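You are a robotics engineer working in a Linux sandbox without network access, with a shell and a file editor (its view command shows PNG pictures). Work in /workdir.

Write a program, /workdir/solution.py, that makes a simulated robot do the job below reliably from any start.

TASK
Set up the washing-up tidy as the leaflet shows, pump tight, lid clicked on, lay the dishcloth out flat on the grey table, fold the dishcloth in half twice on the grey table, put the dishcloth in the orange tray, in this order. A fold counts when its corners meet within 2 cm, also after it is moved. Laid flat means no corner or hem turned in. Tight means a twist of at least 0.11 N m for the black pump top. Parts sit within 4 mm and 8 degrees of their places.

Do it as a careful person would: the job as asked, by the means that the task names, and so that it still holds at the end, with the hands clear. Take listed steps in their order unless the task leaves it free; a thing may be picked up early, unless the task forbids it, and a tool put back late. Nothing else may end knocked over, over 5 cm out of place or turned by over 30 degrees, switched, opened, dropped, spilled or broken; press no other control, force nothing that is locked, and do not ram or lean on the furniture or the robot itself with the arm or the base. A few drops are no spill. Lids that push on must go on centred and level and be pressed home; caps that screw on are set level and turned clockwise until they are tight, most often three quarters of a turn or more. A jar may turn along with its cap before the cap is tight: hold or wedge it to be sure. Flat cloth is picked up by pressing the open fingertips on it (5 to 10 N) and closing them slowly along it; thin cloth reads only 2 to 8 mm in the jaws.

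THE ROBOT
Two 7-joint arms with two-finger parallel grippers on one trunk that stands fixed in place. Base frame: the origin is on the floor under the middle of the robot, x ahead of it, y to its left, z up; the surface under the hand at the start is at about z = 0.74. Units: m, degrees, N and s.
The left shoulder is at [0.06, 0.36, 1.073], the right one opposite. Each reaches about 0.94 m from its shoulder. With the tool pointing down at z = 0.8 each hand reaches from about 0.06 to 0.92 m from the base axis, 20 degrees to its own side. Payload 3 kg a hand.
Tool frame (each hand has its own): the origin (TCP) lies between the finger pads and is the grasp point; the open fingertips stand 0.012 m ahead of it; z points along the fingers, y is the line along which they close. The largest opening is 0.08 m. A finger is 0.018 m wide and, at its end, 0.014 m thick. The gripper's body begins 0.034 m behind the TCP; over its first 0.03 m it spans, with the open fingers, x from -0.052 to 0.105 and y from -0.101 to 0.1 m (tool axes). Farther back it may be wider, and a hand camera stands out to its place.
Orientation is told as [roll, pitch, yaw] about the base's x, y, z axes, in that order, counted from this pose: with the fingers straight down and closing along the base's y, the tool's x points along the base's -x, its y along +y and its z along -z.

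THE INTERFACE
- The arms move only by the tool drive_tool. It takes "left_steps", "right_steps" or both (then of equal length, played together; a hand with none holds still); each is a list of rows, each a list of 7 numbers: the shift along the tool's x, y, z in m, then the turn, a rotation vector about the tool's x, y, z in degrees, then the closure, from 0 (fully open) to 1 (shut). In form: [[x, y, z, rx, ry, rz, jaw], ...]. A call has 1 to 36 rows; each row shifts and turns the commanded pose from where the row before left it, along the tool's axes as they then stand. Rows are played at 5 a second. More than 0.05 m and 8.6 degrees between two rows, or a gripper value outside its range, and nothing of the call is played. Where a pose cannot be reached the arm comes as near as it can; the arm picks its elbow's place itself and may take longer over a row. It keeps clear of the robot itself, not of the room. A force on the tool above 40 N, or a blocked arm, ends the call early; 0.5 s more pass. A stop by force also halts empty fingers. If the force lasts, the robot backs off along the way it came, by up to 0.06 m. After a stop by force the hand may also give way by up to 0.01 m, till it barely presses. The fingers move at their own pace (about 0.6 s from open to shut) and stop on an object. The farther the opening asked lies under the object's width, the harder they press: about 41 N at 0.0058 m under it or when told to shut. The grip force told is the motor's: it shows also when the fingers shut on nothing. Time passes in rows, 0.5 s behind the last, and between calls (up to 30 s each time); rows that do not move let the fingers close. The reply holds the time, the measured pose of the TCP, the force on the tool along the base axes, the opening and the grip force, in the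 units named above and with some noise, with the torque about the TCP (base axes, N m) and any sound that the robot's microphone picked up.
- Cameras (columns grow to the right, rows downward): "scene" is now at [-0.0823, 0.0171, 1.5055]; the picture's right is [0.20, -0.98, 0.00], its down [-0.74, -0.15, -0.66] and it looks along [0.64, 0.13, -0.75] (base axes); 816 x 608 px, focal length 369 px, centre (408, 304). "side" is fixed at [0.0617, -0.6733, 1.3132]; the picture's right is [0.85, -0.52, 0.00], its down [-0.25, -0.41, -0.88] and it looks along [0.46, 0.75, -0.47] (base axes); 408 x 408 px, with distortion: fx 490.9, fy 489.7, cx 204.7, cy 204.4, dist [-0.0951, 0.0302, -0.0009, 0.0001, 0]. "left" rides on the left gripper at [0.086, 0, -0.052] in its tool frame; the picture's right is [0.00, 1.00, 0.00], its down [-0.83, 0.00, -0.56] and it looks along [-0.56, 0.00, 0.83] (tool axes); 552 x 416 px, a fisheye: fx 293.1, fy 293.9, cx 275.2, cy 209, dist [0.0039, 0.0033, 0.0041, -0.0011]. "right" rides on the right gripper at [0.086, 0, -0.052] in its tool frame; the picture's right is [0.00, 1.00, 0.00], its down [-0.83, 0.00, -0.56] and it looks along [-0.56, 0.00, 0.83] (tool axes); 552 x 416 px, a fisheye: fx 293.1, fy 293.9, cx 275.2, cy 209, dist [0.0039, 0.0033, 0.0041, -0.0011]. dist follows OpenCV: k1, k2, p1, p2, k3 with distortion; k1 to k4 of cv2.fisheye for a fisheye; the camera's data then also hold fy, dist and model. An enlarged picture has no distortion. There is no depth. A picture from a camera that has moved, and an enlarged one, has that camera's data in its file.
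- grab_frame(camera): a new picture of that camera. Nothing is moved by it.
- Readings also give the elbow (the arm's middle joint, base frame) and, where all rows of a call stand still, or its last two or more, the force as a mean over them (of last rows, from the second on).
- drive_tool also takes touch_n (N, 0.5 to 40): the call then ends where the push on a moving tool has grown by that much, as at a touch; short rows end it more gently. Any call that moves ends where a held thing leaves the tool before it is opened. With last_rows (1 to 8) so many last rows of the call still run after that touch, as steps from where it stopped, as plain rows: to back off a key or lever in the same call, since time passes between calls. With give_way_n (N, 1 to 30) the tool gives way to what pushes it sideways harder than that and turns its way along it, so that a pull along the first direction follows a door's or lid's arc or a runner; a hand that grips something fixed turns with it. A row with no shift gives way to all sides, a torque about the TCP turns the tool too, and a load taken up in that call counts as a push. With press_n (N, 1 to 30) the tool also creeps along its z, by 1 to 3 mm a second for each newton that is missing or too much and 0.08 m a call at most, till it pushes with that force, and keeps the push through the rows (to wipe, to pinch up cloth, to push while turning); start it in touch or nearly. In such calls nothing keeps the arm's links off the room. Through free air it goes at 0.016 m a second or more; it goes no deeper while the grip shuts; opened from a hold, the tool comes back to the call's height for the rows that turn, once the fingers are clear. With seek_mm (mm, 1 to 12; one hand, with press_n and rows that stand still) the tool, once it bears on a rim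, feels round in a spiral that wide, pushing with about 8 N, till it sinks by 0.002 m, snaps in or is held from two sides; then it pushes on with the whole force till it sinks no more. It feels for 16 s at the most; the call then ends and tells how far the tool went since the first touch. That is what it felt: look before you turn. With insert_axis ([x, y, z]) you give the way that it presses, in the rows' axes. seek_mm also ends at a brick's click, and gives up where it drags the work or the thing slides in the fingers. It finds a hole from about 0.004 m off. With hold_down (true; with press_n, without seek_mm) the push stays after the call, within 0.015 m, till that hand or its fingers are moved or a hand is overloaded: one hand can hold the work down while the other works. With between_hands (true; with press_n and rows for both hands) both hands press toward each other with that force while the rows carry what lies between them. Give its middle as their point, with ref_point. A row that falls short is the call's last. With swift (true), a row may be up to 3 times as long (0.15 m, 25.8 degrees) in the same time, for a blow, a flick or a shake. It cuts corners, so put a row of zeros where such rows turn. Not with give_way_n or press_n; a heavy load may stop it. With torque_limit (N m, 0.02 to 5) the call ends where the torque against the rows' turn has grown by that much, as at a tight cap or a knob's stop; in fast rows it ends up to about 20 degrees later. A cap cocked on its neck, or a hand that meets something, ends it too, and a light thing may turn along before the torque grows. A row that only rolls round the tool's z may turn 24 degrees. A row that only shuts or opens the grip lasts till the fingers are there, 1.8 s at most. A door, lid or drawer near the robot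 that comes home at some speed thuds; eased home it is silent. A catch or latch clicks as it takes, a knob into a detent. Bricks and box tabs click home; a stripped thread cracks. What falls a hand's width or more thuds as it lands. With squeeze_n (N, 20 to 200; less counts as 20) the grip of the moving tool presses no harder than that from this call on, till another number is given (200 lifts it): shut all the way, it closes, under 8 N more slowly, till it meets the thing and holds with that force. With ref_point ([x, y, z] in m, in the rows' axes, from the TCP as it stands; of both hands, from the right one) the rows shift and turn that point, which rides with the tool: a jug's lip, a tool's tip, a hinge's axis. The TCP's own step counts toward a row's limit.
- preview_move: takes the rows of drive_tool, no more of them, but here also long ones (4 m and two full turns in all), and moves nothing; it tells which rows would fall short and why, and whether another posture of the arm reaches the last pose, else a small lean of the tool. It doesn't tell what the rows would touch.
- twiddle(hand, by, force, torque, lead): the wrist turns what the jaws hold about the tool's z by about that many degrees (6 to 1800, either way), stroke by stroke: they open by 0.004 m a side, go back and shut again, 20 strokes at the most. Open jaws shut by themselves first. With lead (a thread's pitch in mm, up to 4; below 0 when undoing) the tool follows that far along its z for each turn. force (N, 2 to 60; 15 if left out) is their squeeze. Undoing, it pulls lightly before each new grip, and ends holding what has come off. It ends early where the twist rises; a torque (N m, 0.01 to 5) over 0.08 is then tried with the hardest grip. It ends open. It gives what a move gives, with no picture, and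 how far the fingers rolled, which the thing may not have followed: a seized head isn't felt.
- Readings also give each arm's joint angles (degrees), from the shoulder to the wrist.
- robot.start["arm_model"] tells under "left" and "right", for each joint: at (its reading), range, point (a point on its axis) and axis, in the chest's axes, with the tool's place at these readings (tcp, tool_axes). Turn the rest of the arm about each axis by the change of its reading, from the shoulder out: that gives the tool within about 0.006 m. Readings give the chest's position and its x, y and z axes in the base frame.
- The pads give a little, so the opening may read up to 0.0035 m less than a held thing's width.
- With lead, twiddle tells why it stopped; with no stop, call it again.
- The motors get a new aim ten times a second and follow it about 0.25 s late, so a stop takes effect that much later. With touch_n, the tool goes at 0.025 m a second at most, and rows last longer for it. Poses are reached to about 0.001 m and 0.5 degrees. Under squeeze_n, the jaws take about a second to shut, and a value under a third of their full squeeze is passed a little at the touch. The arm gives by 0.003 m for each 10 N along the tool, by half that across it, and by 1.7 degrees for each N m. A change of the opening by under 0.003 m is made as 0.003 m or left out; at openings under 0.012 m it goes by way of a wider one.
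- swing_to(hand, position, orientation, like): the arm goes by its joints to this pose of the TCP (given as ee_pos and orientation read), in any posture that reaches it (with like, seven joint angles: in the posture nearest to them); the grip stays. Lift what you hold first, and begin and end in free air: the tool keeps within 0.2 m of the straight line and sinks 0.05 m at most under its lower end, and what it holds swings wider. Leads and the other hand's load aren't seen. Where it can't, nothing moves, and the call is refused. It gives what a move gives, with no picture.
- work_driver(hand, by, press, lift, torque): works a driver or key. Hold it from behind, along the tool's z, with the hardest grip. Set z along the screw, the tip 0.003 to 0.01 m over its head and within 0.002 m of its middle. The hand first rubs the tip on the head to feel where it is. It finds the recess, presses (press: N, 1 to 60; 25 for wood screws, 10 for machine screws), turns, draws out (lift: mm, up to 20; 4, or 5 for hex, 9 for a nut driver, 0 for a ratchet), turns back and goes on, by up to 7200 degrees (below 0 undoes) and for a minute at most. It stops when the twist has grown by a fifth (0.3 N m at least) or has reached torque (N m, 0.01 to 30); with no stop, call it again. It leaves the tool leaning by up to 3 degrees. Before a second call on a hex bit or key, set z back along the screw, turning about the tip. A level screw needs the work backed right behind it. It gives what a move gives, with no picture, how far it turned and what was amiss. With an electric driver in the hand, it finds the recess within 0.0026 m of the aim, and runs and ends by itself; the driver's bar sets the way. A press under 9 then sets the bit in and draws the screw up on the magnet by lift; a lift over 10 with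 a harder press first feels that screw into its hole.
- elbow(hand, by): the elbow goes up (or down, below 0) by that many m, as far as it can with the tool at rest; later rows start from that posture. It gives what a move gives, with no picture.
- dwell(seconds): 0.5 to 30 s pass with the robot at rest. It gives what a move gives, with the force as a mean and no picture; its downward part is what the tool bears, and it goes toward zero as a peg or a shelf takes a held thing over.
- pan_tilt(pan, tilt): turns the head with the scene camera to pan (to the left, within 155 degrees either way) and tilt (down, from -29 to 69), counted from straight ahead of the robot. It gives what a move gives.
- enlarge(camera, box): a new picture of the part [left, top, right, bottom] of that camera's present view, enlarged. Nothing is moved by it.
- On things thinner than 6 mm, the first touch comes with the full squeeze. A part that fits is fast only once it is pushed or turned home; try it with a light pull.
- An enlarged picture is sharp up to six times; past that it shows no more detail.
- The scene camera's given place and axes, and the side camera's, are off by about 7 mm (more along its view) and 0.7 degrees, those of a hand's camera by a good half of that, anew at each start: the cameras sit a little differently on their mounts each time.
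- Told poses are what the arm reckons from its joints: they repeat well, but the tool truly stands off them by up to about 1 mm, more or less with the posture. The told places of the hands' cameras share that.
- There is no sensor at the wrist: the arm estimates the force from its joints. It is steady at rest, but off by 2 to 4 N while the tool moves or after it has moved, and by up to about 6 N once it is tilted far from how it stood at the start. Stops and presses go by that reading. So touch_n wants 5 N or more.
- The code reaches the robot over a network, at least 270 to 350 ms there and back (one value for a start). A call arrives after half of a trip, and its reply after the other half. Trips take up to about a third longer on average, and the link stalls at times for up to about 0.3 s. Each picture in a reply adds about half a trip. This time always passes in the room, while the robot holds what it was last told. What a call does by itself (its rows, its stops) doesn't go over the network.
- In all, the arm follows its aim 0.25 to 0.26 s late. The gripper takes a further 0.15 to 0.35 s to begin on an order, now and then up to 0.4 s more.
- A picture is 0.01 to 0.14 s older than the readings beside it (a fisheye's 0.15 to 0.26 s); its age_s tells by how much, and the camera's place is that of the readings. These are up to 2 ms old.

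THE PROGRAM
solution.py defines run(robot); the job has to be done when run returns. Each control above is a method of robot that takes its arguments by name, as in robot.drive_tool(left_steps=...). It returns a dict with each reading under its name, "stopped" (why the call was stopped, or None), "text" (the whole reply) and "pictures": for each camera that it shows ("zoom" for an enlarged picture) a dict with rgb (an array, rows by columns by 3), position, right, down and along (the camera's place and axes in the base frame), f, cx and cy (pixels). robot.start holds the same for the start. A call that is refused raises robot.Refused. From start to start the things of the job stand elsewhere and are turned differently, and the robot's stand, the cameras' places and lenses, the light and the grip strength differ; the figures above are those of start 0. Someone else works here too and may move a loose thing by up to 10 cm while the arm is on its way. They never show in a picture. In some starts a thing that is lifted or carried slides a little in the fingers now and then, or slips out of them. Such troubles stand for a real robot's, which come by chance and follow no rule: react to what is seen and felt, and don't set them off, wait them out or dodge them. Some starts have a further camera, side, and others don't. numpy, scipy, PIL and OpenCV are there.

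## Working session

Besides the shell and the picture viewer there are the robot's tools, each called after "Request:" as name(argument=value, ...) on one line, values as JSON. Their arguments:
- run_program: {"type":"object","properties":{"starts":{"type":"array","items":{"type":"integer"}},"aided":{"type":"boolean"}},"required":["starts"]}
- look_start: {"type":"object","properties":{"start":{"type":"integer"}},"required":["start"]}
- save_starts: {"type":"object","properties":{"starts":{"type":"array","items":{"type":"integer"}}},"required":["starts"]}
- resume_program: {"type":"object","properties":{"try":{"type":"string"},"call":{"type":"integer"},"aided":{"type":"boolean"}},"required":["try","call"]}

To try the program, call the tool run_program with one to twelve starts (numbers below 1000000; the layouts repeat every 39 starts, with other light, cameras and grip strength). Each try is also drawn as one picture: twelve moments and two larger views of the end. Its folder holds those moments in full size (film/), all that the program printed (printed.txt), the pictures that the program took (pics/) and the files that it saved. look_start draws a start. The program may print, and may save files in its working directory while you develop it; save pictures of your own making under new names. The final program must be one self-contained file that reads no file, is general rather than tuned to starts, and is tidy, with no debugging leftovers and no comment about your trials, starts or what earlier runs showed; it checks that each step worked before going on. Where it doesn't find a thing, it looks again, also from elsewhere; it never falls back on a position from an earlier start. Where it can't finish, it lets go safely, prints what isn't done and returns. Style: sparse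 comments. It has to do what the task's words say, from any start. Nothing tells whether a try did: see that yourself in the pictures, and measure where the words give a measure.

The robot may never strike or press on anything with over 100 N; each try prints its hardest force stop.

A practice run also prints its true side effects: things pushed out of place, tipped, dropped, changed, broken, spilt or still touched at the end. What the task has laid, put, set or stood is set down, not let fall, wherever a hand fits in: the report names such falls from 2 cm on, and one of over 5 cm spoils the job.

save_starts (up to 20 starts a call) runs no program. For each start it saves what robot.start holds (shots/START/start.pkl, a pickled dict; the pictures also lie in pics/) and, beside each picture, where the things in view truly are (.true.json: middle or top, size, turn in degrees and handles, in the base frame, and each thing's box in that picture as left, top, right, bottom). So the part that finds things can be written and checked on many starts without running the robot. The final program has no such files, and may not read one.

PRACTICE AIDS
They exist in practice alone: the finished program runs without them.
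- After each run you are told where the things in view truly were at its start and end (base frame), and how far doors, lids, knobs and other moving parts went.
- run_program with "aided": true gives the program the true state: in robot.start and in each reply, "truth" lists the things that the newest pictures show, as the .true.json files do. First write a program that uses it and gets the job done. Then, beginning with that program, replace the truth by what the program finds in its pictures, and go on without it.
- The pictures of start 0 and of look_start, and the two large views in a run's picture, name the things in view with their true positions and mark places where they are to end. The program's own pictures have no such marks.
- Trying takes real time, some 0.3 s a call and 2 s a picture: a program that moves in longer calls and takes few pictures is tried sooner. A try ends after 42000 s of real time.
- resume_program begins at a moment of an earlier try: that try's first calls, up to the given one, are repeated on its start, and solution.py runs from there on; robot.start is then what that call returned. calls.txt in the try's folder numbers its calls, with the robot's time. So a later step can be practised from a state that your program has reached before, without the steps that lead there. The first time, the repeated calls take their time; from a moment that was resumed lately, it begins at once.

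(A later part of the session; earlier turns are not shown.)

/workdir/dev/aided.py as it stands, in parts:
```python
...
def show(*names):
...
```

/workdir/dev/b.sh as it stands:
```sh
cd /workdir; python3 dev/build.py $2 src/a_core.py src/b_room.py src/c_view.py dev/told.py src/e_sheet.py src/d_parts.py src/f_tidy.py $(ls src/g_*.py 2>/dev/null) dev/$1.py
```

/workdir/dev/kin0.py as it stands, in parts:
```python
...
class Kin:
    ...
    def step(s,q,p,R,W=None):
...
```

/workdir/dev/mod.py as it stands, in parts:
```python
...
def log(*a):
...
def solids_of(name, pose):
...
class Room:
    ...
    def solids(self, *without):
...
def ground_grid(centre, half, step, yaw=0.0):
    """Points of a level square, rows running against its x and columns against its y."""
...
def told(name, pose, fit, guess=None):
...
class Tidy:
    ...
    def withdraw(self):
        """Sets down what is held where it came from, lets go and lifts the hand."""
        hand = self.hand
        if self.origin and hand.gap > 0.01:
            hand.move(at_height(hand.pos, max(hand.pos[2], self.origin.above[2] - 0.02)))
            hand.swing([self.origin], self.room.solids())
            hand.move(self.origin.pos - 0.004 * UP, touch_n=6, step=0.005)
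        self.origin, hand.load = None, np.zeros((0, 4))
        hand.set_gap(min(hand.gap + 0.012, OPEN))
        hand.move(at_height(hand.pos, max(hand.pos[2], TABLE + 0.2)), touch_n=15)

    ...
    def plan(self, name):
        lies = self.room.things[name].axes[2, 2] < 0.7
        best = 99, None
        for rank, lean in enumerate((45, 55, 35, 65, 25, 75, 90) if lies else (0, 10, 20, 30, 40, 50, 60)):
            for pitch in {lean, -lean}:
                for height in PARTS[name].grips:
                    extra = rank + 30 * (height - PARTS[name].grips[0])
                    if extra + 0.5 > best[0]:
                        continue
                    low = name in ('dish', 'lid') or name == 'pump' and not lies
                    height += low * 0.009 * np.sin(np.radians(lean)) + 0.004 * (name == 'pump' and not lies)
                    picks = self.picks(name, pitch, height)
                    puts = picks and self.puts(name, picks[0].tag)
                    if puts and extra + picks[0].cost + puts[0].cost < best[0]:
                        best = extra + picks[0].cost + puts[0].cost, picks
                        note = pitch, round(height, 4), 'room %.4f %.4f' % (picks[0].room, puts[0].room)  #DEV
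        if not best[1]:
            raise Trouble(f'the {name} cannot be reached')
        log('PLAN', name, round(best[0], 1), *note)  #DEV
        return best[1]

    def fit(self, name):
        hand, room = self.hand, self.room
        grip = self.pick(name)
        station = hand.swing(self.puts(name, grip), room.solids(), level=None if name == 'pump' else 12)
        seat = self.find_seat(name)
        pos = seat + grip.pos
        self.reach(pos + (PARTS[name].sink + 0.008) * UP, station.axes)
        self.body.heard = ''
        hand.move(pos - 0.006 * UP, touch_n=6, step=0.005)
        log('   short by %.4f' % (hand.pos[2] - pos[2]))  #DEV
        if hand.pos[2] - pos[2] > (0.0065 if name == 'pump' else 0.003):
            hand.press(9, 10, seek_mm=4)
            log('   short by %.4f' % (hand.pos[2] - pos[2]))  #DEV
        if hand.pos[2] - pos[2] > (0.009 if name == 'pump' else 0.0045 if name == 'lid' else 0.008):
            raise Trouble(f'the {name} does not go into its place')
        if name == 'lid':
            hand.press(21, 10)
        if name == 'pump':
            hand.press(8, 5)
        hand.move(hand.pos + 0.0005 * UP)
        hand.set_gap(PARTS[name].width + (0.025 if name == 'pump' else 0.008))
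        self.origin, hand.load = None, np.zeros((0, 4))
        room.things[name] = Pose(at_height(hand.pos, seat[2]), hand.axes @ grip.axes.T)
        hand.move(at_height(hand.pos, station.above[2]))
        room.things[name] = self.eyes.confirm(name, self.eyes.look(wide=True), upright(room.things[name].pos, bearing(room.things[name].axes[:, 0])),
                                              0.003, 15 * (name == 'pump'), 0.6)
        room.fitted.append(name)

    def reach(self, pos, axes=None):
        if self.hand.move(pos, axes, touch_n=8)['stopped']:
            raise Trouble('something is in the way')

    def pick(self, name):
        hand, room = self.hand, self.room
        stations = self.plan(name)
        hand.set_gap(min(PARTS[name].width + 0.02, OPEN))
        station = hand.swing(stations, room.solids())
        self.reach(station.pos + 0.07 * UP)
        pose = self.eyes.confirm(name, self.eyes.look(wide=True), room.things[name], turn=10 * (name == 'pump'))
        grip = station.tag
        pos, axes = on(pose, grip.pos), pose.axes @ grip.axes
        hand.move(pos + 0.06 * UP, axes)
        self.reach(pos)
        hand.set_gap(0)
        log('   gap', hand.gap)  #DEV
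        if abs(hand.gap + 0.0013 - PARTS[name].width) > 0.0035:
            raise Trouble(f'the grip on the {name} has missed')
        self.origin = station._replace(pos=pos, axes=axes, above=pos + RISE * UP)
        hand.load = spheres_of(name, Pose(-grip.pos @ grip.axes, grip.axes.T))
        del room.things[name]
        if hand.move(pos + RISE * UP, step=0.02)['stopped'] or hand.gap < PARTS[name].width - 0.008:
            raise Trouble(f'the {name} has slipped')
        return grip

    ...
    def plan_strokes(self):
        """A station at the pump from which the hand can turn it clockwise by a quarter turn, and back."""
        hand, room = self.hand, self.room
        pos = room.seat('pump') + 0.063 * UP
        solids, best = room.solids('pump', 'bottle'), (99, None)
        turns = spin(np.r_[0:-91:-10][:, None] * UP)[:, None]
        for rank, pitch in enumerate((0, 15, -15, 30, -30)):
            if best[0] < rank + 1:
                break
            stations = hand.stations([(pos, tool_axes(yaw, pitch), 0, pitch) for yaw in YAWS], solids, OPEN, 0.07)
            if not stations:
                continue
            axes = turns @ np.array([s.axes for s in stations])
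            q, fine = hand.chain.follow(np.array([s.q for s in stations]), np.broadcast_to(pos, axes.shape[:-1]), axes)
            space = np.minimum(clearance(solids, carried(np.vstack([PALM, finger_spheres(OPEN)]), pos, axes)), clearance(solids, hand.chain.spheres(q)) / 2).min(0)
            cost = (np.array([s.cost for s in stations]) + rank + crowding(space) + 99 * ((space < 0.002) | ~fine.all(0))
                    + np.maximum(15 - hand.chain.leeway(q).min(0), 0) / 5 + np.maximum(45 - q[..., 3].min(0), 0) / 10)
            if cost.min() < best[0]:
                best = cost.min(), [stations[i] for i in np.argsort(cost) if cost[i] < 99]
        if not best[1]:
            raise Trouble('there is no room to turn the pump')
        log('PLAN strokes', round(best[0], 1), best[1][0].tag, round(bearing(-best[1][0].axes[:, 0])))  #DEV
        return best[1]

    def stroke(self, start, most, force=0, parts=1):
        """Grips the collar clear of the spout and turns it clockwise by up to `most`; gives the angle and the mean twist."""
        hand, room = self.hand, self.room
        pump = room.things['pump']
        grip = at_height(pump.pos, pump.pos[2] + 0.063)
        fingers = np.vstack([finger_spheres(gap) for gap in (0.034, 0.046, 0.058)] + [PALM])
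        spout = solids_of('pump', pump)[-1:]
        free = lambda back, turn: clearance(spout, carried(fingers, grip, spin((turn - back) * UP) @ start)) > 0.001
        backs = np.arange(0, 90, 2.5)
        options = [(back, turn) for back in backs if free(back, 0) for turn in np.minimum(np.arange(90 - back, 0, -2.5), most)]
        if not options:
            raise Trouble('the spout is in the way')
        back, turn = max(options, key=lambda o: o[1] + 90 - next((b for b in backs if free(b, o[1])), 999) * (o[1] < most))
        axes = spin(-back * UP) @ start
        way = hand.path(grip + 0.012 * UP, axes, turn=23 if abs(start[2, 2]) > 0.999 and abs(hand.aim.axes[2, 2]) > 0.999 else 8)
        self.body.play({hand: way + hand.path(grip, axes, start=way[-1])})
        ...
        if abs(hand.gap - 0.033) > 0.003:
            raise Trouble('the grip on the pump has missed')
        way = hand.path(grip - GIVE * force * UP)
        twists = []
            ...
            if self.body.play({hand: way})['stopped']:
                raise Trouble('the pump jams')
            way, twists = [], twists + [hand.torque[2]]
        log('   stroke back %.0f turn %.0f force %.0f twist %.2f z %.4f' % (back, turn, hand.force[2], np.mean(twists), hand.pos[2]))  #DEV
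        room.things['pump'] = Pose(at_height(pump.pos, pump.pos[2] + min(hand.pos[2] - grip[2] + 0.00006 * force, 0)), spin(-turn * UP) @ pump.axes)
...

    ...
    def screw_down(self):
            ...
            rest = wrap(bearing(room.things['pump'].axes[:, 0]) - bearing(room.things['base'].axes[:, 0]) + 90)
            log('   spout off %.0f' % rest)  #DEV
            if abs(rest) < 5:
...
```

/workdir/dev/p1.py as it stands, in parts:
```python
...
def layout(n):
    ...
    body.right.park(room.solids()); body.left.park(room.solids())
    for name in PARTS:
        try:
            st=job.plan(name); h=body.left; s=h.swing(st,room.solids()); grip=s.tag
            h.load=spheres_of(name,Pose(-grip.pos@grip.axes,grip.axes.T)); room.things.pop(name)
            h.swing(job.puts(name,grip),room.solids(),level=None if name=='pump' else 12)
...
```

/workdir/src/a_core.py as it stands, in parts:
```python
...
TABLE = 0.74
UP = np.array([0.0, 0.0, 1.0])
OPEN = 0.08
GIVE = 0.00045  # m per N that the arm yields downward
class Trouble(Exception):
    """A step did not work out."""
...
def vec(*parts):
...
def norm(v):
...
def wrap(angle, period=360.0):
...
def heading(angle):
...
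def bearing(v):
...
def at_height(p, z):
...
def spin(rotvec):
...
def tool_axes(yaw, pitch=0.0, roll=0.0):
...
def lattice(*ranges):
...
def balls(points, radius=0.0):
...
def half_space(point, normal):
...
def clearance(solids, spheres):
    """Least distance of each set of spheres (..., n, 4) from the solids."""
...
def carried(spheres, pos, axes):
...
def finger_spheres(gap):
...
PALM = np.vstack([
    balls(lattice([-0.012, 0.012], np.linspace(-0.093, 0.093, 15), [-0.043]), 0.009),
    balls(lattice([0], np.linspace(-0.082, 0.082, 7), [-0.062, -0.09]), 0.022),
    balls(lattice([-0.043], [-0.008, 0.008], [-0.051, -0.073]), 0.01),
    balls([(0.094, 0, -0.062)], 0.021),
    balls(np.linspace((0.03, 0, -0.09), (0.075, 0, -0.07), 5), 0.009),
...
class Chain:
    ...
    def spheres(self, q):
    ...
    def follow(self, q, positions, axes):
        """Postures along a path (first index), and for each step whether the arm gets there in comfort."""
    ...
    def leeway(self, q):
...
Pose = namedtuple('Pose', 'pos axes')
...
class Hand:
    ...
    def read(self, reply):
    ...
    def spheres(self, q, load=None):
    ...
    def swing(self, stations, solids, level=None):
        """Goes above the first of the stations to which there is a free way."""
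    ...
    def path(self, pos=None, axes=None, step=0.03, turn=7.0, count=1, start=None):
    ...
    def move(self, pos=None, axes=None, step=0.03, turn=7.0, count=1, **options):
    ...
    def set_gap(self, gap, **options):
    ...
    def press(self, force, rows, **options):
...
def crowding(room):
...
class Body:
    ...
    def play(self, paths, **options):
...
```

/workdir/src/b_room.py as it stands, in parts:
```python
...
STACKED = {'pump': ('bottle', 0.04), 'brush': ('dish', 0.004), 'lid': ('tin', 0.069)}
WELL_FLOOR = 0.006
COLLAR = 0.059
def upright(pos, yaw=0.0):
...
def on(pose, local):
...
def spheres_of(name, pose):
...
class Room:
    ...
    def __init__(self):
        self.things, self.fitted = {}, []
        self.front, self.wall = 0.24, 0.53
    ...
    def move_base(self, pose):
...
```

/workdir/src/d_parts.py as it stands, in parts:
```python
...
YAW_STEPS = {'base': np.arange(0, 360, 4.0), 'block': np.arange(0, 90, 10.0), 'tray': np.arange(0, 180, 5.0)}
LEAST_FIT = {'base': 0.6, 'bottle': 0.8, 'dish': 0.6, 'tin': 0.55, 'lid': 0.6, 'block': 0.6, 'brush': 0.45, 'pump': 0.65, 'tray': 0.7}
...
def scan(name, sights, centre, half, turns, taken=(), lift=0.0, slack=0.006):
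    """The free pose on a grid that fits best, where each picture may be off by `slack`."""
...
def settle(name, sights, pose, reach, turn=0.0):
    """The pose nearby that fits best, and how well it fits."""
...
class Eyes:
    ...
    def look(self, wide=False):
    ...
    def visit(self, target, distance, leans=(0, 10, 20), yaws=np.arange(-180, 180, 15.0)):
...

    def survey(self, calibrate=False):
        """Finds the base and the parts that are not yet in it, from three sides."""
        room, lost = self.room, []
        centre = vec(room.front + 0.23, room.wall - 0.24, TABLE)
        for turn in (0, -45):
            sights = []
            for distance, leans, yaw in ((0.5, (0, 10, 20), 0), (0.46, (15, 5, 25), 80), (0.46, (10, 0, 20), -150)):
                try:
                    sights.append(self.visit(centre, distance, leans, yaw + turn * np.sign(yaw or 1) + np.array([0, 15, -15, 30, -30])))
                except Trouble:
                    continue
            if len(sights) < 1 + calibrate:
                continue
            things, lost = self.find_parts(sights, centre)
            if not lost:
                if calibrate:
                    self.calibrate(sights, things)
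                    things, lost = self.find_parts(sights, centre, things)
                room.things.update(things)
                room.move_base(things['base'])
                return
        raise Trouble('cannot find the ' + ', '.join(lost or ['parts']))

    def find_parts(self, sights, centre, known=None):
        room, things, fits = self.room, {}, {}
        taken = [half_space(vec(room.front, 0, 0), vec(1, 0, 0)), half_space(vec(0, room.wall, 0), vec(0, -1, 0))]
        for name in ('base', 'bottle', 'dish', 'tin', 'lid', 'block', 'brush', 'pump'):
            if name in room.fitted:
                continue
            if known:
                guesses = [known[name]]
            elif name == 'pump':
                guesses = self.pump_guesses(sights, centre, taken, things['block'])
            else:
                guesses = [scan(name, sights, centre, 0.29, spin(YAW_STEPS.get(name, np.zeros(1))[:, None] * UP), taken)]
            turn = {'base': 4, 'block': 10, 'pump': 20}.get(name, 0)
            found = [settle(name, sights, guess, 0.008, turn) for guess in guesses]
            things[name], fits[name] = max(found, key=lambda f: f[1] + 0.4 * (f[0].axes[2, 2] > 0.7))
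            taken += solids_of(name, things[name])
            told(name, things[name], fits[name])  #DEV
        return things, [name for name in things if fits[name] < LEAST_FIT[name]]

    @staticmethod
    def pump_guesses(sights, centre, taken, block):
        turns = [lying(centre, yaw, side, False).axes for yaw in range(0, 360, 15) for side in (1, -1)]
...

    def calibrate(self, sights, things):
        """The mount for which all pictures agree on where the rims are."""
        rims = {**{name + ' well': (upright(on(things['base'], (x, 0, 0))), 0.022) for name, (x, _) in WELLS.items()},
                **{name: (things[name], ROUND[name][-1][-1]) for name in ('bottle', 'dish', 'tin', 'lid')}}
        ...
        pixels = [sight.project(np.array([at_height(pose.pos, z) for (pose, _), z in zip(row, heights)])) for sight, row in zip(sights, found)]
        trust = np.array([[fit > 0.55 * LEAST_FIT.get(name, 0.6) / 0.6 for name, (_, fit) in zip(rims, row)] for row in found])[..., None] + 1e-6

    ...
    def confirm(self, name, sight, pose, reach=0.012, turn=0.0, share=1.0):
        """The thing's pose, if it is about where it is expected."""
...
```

```bash
cd /workdir/dev; cat > plan_view.py <<'E'
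from p1 import *
ims=[]
for n in map(int,sys.argv[1:]):
    r=layout(n); G=ground_grid(vec(r.front+.25,r.wall-.25,TABLE),.26,.002)
    im=np.full(G.shape,230,np.uint8)
    for z,c in((.012,170),(.03,130),(.06,80)):
        d=clearance(r.solids()[1:],balls(G.reshape(-1,3)+z*UP)[:,None]).reshape(G.shape[:2]); im[d<.001]=c
    d=np.min([clearance(solids_of('pump',r.things['pump']),balls(G.reshape(-1,3)+z*UP)[:,None]).reshape(G.shape[:2]) for z in(.01,.017,.025,.033,.06)],0); im[d<.001]=(0,0,255)
    cv2.putText(im,str(n),(200,250),0,.7,(255,0,0),2); ims.append(im)
cv2.imwrite('v/a.png',np.vstack([np.hstack(ims[i:i+5]) for i in range(0,len(ims),5)]))
E
python3 plan_view.py 3 6 9 12 13 16 14 2 0 11
```

```text
(no output)
```

View /workdir/dev/v/a.png

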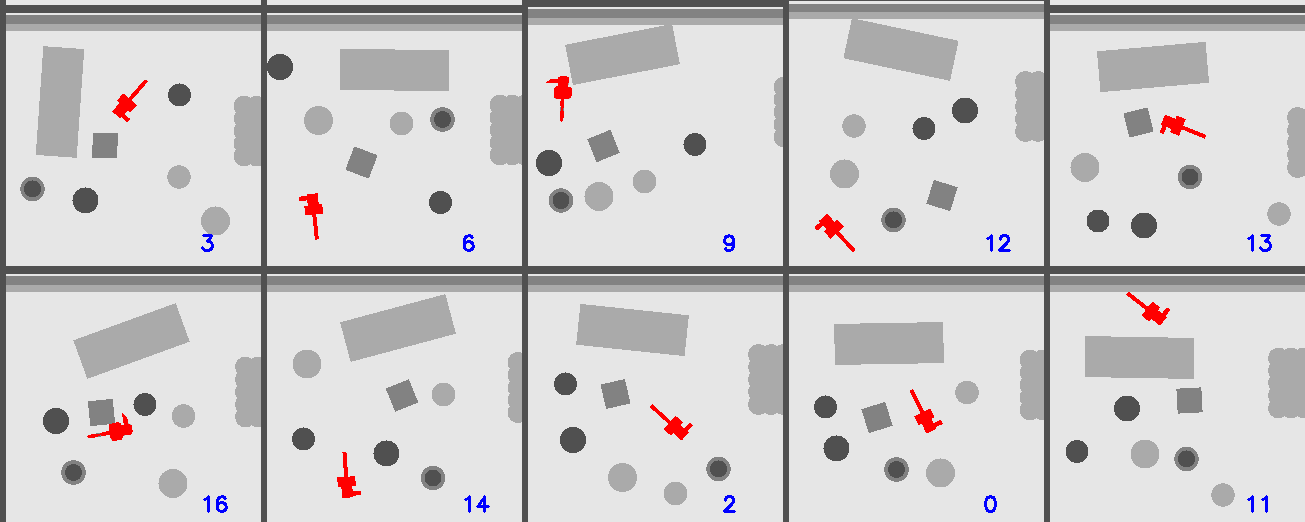

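```bash
cd /workdir; python3 - <<'E'
s=open('src/d_parts.py').read()
i=s.index("    def survey(self"); j=s.index("    @staticmethod\n    def pump_guesses")
s=s[:i]+'''    def survey(self, calibrate=False):
        """Finds the base and the parts that are not yet in it, from three sides."""
        room, lost = self.room, ['parts']
        centre = vec(room.front + 0.23, room.wall - 0.24, TABLE)
        for yaws in ((0, 80, -150), (-45, 45, -110)):
            sights = []
            for distance, leans, yaw in zip((0.5, 0.46, 0.46), ((0, 10, 20), (15, 5, 25), (10, 0, 20)), yaws):
                try:
                    sights.append(self.visit(centre, distance, leans, yaw + np.array([0, 15, -15, 30, -30])))
                except Trouble:
                    continue
            if len(sights) < 1 + calibrate:
                continue
            lost = self.find_parts(sights, centre)
            if calibrate and not lost:
                self.calibrate(sights)
                self.find_parts(sights)
            if not lost:
                return
        raise Trouble('cannot find the ' + ', '.join(lost))

    def find_parts(self, sights, centre=None):
        """Searches round `centre`, or only refines what is known; gives the names of the things that do not show."""
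        room, lost = self.room, []
        taken = [half_space(vec(room.front, 0, 0), vec(1, 0, 0)), half_space(vec(0, room.wall, 0), vec(0, -1, 0))]
        for name in ('base', 'bottle', 'dish', 'tin', 'lid', 'block', 'brush', 'pump'):
            if name in room.fitted:
                continue
            if centre is None:
                guesses = [room.things[name]]
            elif name == 'pump':
                guesses = self.pump_guesses(sights, centre, taken, room.things['block'])
            else:
                guesses = [scan(name, sights, centre, 0.29, spin(YAW_STEPS.get(name, np.zeros(1))[:, None] * UP), taken)]
            if name == room.offered:
                guesses += [upright(room.seat(name) + high * UP, yaw) for high in (0, 0.003 if name == 'pump' else PARTS[name].sink)
                            for yaw in range(0, 360, 40 if name == 'pump' else 360)]
            found = [settle(name, sights, guess, 0.008, {'base': 4, 'block': 10, 'pump': 20}.get(name, 0)) for guess in guesses]
            room.things[name], fit = max(found, key=lambda f: f[1] + 0.35 * (f[0].pos[2] > TABLE + 0.003 and f[0].axes[2, 2] > 0.7))
            told(name, room.things[name], fit)  #DEV
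            if fit < LEAST_FIT[name] * (0.6 if name == room.offered else 1):
                lost.append(name)
            if name == 'base':
                room.move_base(room.things[name])
            taken += solids_of(name, room.things[name])
        return lost

'''+s[j:]
s=s.replace('''    def calibrate(self, sights, things):
        """The mount for which all pictures agree on where the rims are."""
''','''    def calibrate(self, sights):
        """The mount for which all pictures agree on where the rims are."""
        things = self.room.things
''')
s=s.replace("fit > 0.55 * LEAST_FIT.get(name, 0.6) / 0.6 for","fit > LEAST_FIT.get(name, 0.4) for")
open('src/d_parts.py','w').write(s)

s=open('src/b_room.py').read()
s=s.replace("self.things, self.fitted = {}, []","self.things, self.fitted, self.offered = {}, [], None")
s=s.replace("WELL_FLOOR =","""# In the leaflet's order: the heights to grip each part at, its width there, and how deep it goes into its seat.
Part = namedtuple('Part', 'grips width sink')
PARTS = {'bottle': Part((0.069, 0.074), 0.05, 0.016), 'pump': Part((0.062,), 0.034, 0.058), 'dish': Part((0.029,), 0.056, 0.016),
         'brush': Part((0.052,), 0.032, 0.024), 'tin': Part((0.052, 0.062), 0.044, 0.016), 'lid': Part((0.0185,), 0.045, 0.006)}
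WELL_FLOOR =""")
open('src/b_room.py','w').write(s)
E
cat > src/f_tidy.py <<'E'
# ---------------------------------------------------------------- setting up the tidy

YAWS = np.arange(-180, 180, 10.0)
RISE = 0.12


def holder_of(name):
    return STACKED[name][0] if name in STACKED else 'base'


def lies(pose):
    return pose.axes[2, 2] < 0.7


def tool_on(pose, grip):
    return Pose(on(pose, grip.pos), pose.axes @ grip.axes)


def collar_yaws(pump):
    level = bearing(np.cross(UP, pump.axes[:, 2]) @ pump.axes) + 90
    return (level, level + 180) if lies(pump) else YAWS[np.abs(wrap(YAWS, 180)) <= 40]


class Tidy:
    """The left hand sets up the tidy. A grip is the tool's pose in the frame of the part."""

    def __init__(self, body, room, eyes):
        self.body, self.room, self.eyes, self.hand = body, room, eyes, body.left
        self.origin = None

    def set_up(self):
        for name in PARTS:
            self.insist(self.fit, name)
            if name == 'pump':
                self.insist(self.screw_down)
        self.insist(self.click_lid)

    def insist(self, step, *arguments):
        for tries_left in range(5, -1, -1):
            try:
                return step(*arguments)
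            except Trouble as trouble:
                log('TROUBLE', trouble)  #DEV
                self.withdraw()
                if not tries_left:
                    raise trouble
                self.eyes.survey()

    def withdraw(self):
        """Sets down what is held where it came from, lets go and lifts the hand."""
        hand = self.hand
        if self.origin and hand.gap > 0.01:
            hand.move(at_height(hand.pos, max(hand.pos[2], TABLE + 0.17)))
            hand.swing([self.origin], self.room.solids())
            self.lower(self.origin.pos, 0.01)
        self.let_go(0.012)
        hand.move(at_height(hand.pos, max(hand.pos[2], TABLE + 0.2)), step=0.02)

    def reach(self, pos, axes=None):
        if self.hand.move(pos, axes, touch_n=8)['stopped']:
            raise Trouble('something is in the way')

    def lower(self, pos, slowly):
        """Goes down till the held part bears; gives how far above `pos` that is."""
        if not self.hand.move(pos + slowly * UP, touch_n=8)['stopped']:
            self.hand.move(pos - 0.006 * UP, touch_n=6, step=0.005)
        log('   short by %.4f' % (self.hand.pos[2] - pos[2]))  #DEV
        return self.hand.pos[2] - pos[2]

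    def let_go(self, wider):
        hand = self.hand
        hand.move(hand.pos + 0.0005 * UP)
        hand.set_gap(min(hand.gap + wider, OPEN))
        self.origin, hand.load = None, np.zeros((0, 4))

    def picks(self, name, grips, width):
        pose = self.room.things[name]
        options = [(*tool_on(pose, grip), 0, grip) for grip in grips]
        return self.hand.stations(options, self.room.solids(name), width + 0.02, RISE, 0.0015, near=solids_of(name, pose))

    def puts(self, name, grip):
        room, holder, seat = self.room, holder_of(name), self.room.seat(name)
        options = [(*tool_on(upright(seat, yaw), grip), 0, grip) for yaw in YAWS]
        rise = max(PARTS[name].sink + 0.03, TABLE + 0.12 - seat[2])
        return self.hand.stations(options, room.solids(name, holder), PARTS[name].width + 0.008, rise, 0.0015, near=solids_of(holder, room.things[holder]))

    def plan(self, name):
        """Stations at the part with a grip that also serves at its seat."""
        pose, part, best = self.room.things[name], PARTS[name], (99, None)
        for rank, lean in enumerate((45, 55, 35, 65) if lies(pose) else (0, 10, 20, 30, 40, 50, 60)):
            for pitch, height in lattice(list({lean, -lean}), part.grips):
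                extra = rank + 30 * (height - part.grips[0])
                if extra + 0.5 > best[0]:
                    continue
                if name in ('dish', 'lid', 'pump') and not lies(pose):
                    height += 0.009 * np.sin(np.radians(lean)) + 0.004 * (name == 'pump')
                picks = self.picks(name, [Pose(height * UP, tool_axes(yaw, pitch)) for yaw in (collar_yaws(pose) if name == 'pump' else YAWS)], part.width)
                puts = picks and self.puts(name, picks[0].tag)
                if puts and extra + picks[0].cost + puts[0].cost < best[0]:
                    best = extra + picks[0].cost + puts[0].cost, picks
                    log('PLAN', name, round(best[0], 1), pitch, round(height, 4), 'room %.4f %.4f' % (picks[0].room, puts[0].room))  #DEV
        return best[1]

    def pick(self, name, stations, width):
        hand, room = self.hand, self.room
        if not stations:
            raise Trouble(f'the {name} cannot be reached')
        hand.set_gap(width + 0.02)
        station = hand.swing(stations, room.solids())
        self.reach(station.pos + 0.07 * UP)
        grip = station.tag
        pos, axes = tool_on(self.eyes.confirm(name, self.eyes.look(wide=True), room.things[name], turn=10 * (name == 'pump')), grip)
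        hand.move(pos + 0.06 * UP, axes)
        self.reach(pos)
        hand.set_gap(0)
        log('   gap', hand.gap)  #DEV
        if abs(hand.gap + 0.0013 - width) > 0.0035:
            raise Trouble(f'the grip on the {name} has missed')
        self.origin = station._replace(pos=pos, axes=axes, above=pos + RISE * UP)
        hand.load = spheres_of(name, Pose(-grip.pos @ grip.axes, grip.axes.T))
        del room.things[name]
        if hand.move(pos + RISE * UP, step=0.02)['stopped'] or hand.gap < width - 0.008:
            raise Trouble(f'the {name} has slipped')
        return grip

    def fit(self, name):
        hand, room, part = self.hand, self.room, PARTS[name]
        if norm(room.things[name].pos - room.seat(name)) < 0.004:
            return room.fitted.append(name)
        stations = self.plan(name)
        if not stations and lies(room.things[name]):
            self.lay_pump_free()
            stations = self.plan(name)
        grip = self.pick(name, stations, part.width)
        station = hand.swing(self.puts(name, grip), room.solids(), level=None if name == 'pump' else 12)
        if hand.gap < part.width - 0.008:
            raise Trouble(f'the {name} has slipped')
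        seat = self.find_seat(name)
        pos, room.offered, self.body.heard = seat + grip.pos, name, ''
        hand.move(at_height(pos, hand.aim.pos[2]))
        allowed = 0.0065 if name == 'pump' else 0.003
        if self.lower(pos, part.sink + 0.006 if name != 'pump' else 0.015) > allowed:
            hand.press(9, 10, seek_mm=4)
            log('   short by %.4f' % (hand.pos[2] - pos[2]))  #DEV
            if hand.pos[2] - pos[2] > allowed + min(part.sink / 4, 0.005):
                raise Trouble(f'the {name} does not go into its place')
        if name in ('pump', 'lid'):
            hand.press(*((8, 5) if name == 'pump' else (21, 10)))
        self.let_go(0.025 if name == 'pump' else 0.01)
        expected = upright(at_height(hand.pos, seat[2] + 0.003 * (name == 'pump')), bearing((hand.axes @ grip.axes.T)[:, 0]))
        hand.move(at_height(hand.pos, station.above[2]))
        room.things[name] = self.eyes.confirm(name, self.eyes.look(wide=True), expected, 0.003, 15 * (name == 'pump'), 0.6)
        room.fitted.append(name)

    def find_seat(self, name):
        room, holder, sight = self.room, holder_of(name), self.eyes.look(wide=True)
        if holder != 'base':
            seen = self.eyes.confirm(holder, sight, room.things[holder], share=0.7)
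            if name != 'pump' or norm(seen.pos - room.things[holder].pos) > 0.003:
                room.things[holder] = seen
            return room.seat(name)
        room.move_base(self.eyes.confirm('base', sight, room.things['base'], turn=5, share=0.7))
        well, fit = settle(name + ' well', [sight], upright(at_height(room.seat(name), TABLE)), 0.002)
        told(name + ' well', well, fit, upright(at_height(room.seat(name), TABLE)))  #DEV
        return well.pos + WELL_FLOOR * UP if fit > 0.35 else room.seat(name)

    def lay_pump_free(self):
        """A pump whose collar cannot be reached is taken end to end and laid down in the open."""
        hand, room = self.hand, self.room
        pump = room.things['pump']
        sides = heading(bearing(UP @ pump.axes) + np.array([0, 15, -15, 30, -30, 45, -45]))
        grips = [Pose(0.07 * UP + 0.0165 * side, np.c_[np.cross(side, axis), axis, -side]) for side in sides for axis in (UP, -UP)]
        grip = self.pick('pump', self.picks('pump', grips, 0.04), 0.04)
        solids, collar, options = room.solids()[1:], on(pump, COLLAR * UP), []
        for x, y, yaw in lattice(room.front + np.arange(0.07, 0.33, 0.035), room.wall - np.arange(0.13, 0.5, 0.04), np.arange(90, 271, 30)):
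            turn = spin((yaw - bearing(pump.axes[:, 2])) * UP)
            pose = Pose(vec(x, y, collar[2]) + turn @ (pump.pos - collar), turn @ pump.axes)
            again = [carried(np.vstack([PALM, finger_spheres(0.054)]), *tool_on(pose, Pose(0.062 * UP, tool_axes(a, 45)))) for a in collar_yaws(pose)]
            space = min(clearance(solids, spheres_of('pump', pose)), clearance(solids, max(again, key=lambda s: s[:, 2].mean())))
            if space > 0.01:
                options.append((*tool_on(pose, grip), crowding(space / 4) + abs(yaw - 180) / 120 + 3 * abs(x - 0.55), grip))
        station = hand.swing(hand.stations(options, solids, 0.055, RISE) if options else [], room.solids())
        log('PLAN relay', station.pos, round(station.cost, 1))  #DEV
        self.lower(station.pos, 0.008)
        self.let_go(0.012)
        hand.move(station.above)
        self.eyes.survey()

    def plan_strokes(self):
        """Stations at the pump from which the hand can turn it clockwise by a quarter turn."""
        hand, room = self.hand, self.room
        pos = room.seat('pump') + 0.065 * UP
        solids, best = room.solids('pump', 'bottle'), (99, None)
        turns = spin(np.r_[0:-91:-10][:, None] * UP)[:, None]
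        for rank, pitch in enumerate((0, 15, -15, 30, -30)):
            stations = best[0] > rank + 1 and hand.stations([(pos, tool_axes(yaw, pitch), 0, None) for yaw in YAWS], solids, OPEN, 0.07)
            if not stations:
                continue
            axes = turns @ np.array([s.axes for s in stations])
            q, fine = hand.chain.follow(np.array([s.q for s in stations]), np.broadcast_to(pos, axes.shape[:-1]), axes)
            space = np.minimum(clearance(solids, carried(np.vstack([PALM, finger_spheres(OPEN)]), pos, axes)), clearance(solids, hand.chain.spheres(q)) / 2).min(0)
            cost = (np.array([s.cost for s in stations]) + rank + crowding(space) + 99 * ((space < 0.002) | ~fine.all(0))
                    + np.maximum(15 - hand.chain.leeway(q).min(0), 0) / 5 + np.maximum(45 - q[..., 3].min(0), 0) / 10)
            if cost.min() < best[0]:
                best = cost.min(), [stations[i] for i in np.argsort(cost) if cost[i] < 99]
                log('PLAN strokes', round(best[0], 1), pitch, round(bearing(-best[1][0].axes[:, 0])))  #DEV
        if not best[1]:
            raise Trouble('there is no room to turn the pump')
        return best[1]

    def stroke(self, station, most, force=0, parts=1):
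        """Grips the collar clear of the spout and turns it clockwise by up to `most`; gives the angle and the mean twist."""
        hand, pump = self.hand, self.room.things['pump']
        grip, notch = at_height(pump.pos, station.pos[2]), 2.5
        fingers = np.vstack([finger_spheres(gap) for gap in (0.034, 0.046, 0.058)] + [PALM])
        free = clearance(solids_of('pump', pump)[-1:], carried(fingers, grip, spin(np.arange(0, 360, notch)[:, None] * UP) @ station.axes)) > 0.001
        late = lambda turned: next((n for n in range(36) if free[turned - n]), 99)
        most = max(round(most / notch), 1)
        if late(0) > 36:
            raise Trouble('the spout is in the way')
        turn = notch * max(range(1, min(36 - late(0), most) + 1), key=lambda n: 1.01 * n - late(n) * (n < most))
        way = hand.path(grip + 0.012 * UP, spin(-notch * late(0) * UP) @ station.axes, turn=8.4)
        self.body.play({hand: way + hand.path(grip, start=way[-1])})
        hand.set_gap(0)
        if abs(hand.gap - 0.033) > 0.003:
            raise Trouble('the grip on the pump has missed')
        way, twists = hand.path(grip - GIVE * force * UP, count=2), []
        for _ in range(parts):
            way += hand.path(axes=spin(-turn / parts * UP) @ hand.aim.axes, turn=8.4, start=way[-1] if way else None)
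            if self.body.play({hand: way})['stopped']:
                raise Trouble('the pump jams')
            way, twists = [], twists + [hand.torque[2]]
        log('   stroke late %.0f turn %.0f force %.0f twist %.2f z %.4f' % (notch * late(0), turn, hand.force[2], np.mean(twists), hand.pos[2]))  #DEV
        self.room.things['pump'] = Pose(pump.pos, spin(-turn * UP) @ pump.axes)
        self.body.play({hand: [(grip, hand.aim.axes, 1), (grip, hand.aim.axes, 0)]})
        return turn, np.mean(twists)

    def find_pump(self, station):
        """Looks at the pump on the bottle; gives how far its spout is anticlockwise of where the leaflet shows it."""
        room = self.room
        self.hand.move(station.above, station.axes, turn=8.4)
        sight = self.eyes.look(wide=True)
        pump = self.eyes.confirm('pump', sight, room.things['pump'], turn=60)
        room.move_base(self.eyes.confirm('base', sight, room.things['base'], turn=8, share=0.5))
        room.things['pump'] = pump
        return wrap(bearing(pump.axes[:, 0]) - bearing(room.things['base'].axes[:, 0]) + 90)

    def screw_down(self):
        """Pressed into its well, the bottle holds against the twist; unpressed, it turns along till the spout points right."""
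        self.hand.set_gap(OPEN)
        station = self.hand.swing(self.plan_strokes(), self.room.solids())
        self.find_pump(station)
        turned = 0
        while turned < 600:
            turned += self.stroke(station, 90, 10 if turned < 400 else 22)[0]
        for force in (29, 32, 34):
            twist = self.stroke(station, 45, force, 6)[1] - self.stroke(station, 45, 0, 6)[1]
            log('   twist %.2f' % twist)  #DEV
            if twist > 0.12:
                break
        for _ in range(3):
            rest = self.find_pump(station)
            log('   spout off %.0f' % rest)  #DEV
            if abs(rest) < 6:
                break
            rest %= 360
            while rest > 1.5:
                rest -= self.stroke(station, rest)[0]

    def click_lid(self):
        hand, room = self.hand, self.room
        for force in (30, 35):
            if 'snap' in self.body.heard:
                return
            hand.set_gap(0.012)
            options = [(room.things['lid'].pos + 0.029 * UP, tool_axes(yaw, pitch), abs(pitch) / 10, None) for yaw in YAWS for pitch in (0, 15, -15, 30, -30)]
            station = hand.swing(hand.stations(options, room.solids('lid', 'tin'), 0.012, 0.07), room.solids())
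            lid = self.eyes.confirm('lid', self.eyes.look(wide=True), room.things['lid'], share=0.6)
            self.lower(lid.pos + 0.029 * UP, 0.01)
            hand.press(force, 12)
            hand.move(station.above)
E
sh dev/b.sh r_asm mod; cd dev; python3 - <<'E'
s=open('p1.py').read()
s=s.replace("st=job.plan(name); h=body.left;","""h=body.left; st=job.plan(name)
            if not st and name=='pump':
                def pick(name,stations,width):
                    s=h.swing(stations,room.solids()); print('   end grip %.1f room %.4f'%(s.cost,s.room)); job.g=s.tag; room.things.pop(name); return s.tag
                class Ey:
                    def survey(s):
                        P=h.aim; room.things['pump']=Pose(P.pos-RISE*UP-P.axes@job.g.axes.T@job.g.pos,P.axes@job.g.axes.T)
                job.pick=pick; job.eyes=Ey(); job.lay_pump_free(); st=job.plan(name)
            if not st: raise Trouble('no plan')
           """)
s=s.replace("            h.load=spheres_of","            h.load=spheres_of").replace("for name in PARTS:","for name in list(PARTS)[:int(os.environ.get('N',6))]:")
open('p1.py','w').write(s)
E
(N=2 python3 p1.py 3 6 9  > /tmp/p1a.txt 2>&1 &); N=2 python3 p1.py 12 13 16 > /tmp/p1b.txt 2>&1; sleep 5; cat /tmp/p1a.txt /tmp/p1b.txt | sed 's/PLAN //; s/room //' | tr '\n' '|' | sed 's/=====/\n/g'
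```

```text
 3|bottle 3.1 0.0 0.069 0.0050 0.0382|bottle 2.3 0.0 0.074 0.0100 0.0382|   end grip 0.6 0.0125|relay [0.3886 0.3082 0.7729] 2.0|   short by -0.0060|pump 5.1 -45.0 0.062 0.0022 0.0118|strokes 2.4 0 120|   cpu 4|
 6|bottle 5.3 -30.0 0.069 0.0047 0.0345|   end grip 0.9 0.0164|relay [0.4    0.0672 0.7713] 1.5|   short by -0.0060|pump 3.5 -45.0 0.062 0.0022 0.0276|strokes 0.1 0 -120|   cpu 3|
 9|bottle 4.1 -20.0 0.069 0.0059 0.0605|bottle 3.8 -20.0 0.074 0.0089 0.0576|   !!! pump there is no free way for the left arm|strokes 0.1 0 30|   cpu 1|
 12|bottle 3.5 10.0 0.069 0.0039 0.0331|bottle 2.8 10.0 0.074 0.0084 0.0290|bottle 2.6 -10.0 0.074 0.0084 0.0526|   end grip 0.6 0.0164|relay [0.5    0.0672 0.7713] 0.6|   short by -0.0060|pump 3.3 -45.0 0.062 0.0022 0.0276|strokes 3.5 15 -100|strokes 2.6 -15 30|   cpu 5|
 13|bottle 2.9 0.0 0.069 0.0050 0.0543|bottle 2.1 0.0 0.074 0.0100 0.0572|   end grip 2.1 0.0030|relay [0.4056 0.2416 0.7713] 2.0|   short by -0.0060|pump 9.5 -55.0 0.062 0.0020 0.0236|pump 7.9 65.0 0.062 0.0023 0.0240|strokes 0.3 0 -40|   cpu 4|
 16|bottle 1.9 0.0 0.069 0.0050 0.0600|bottle 1.3 0.0 0.074 0.0100 0.0650|   end grip 1.8 0.0044|relay [0.4497 0.0979 0.7707] 1.5|   short by -0.0060|pump 3.9 -55.0 0.062 0.0034 0.0257|strokes 0.4 0 -30|   cpu 3|
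```

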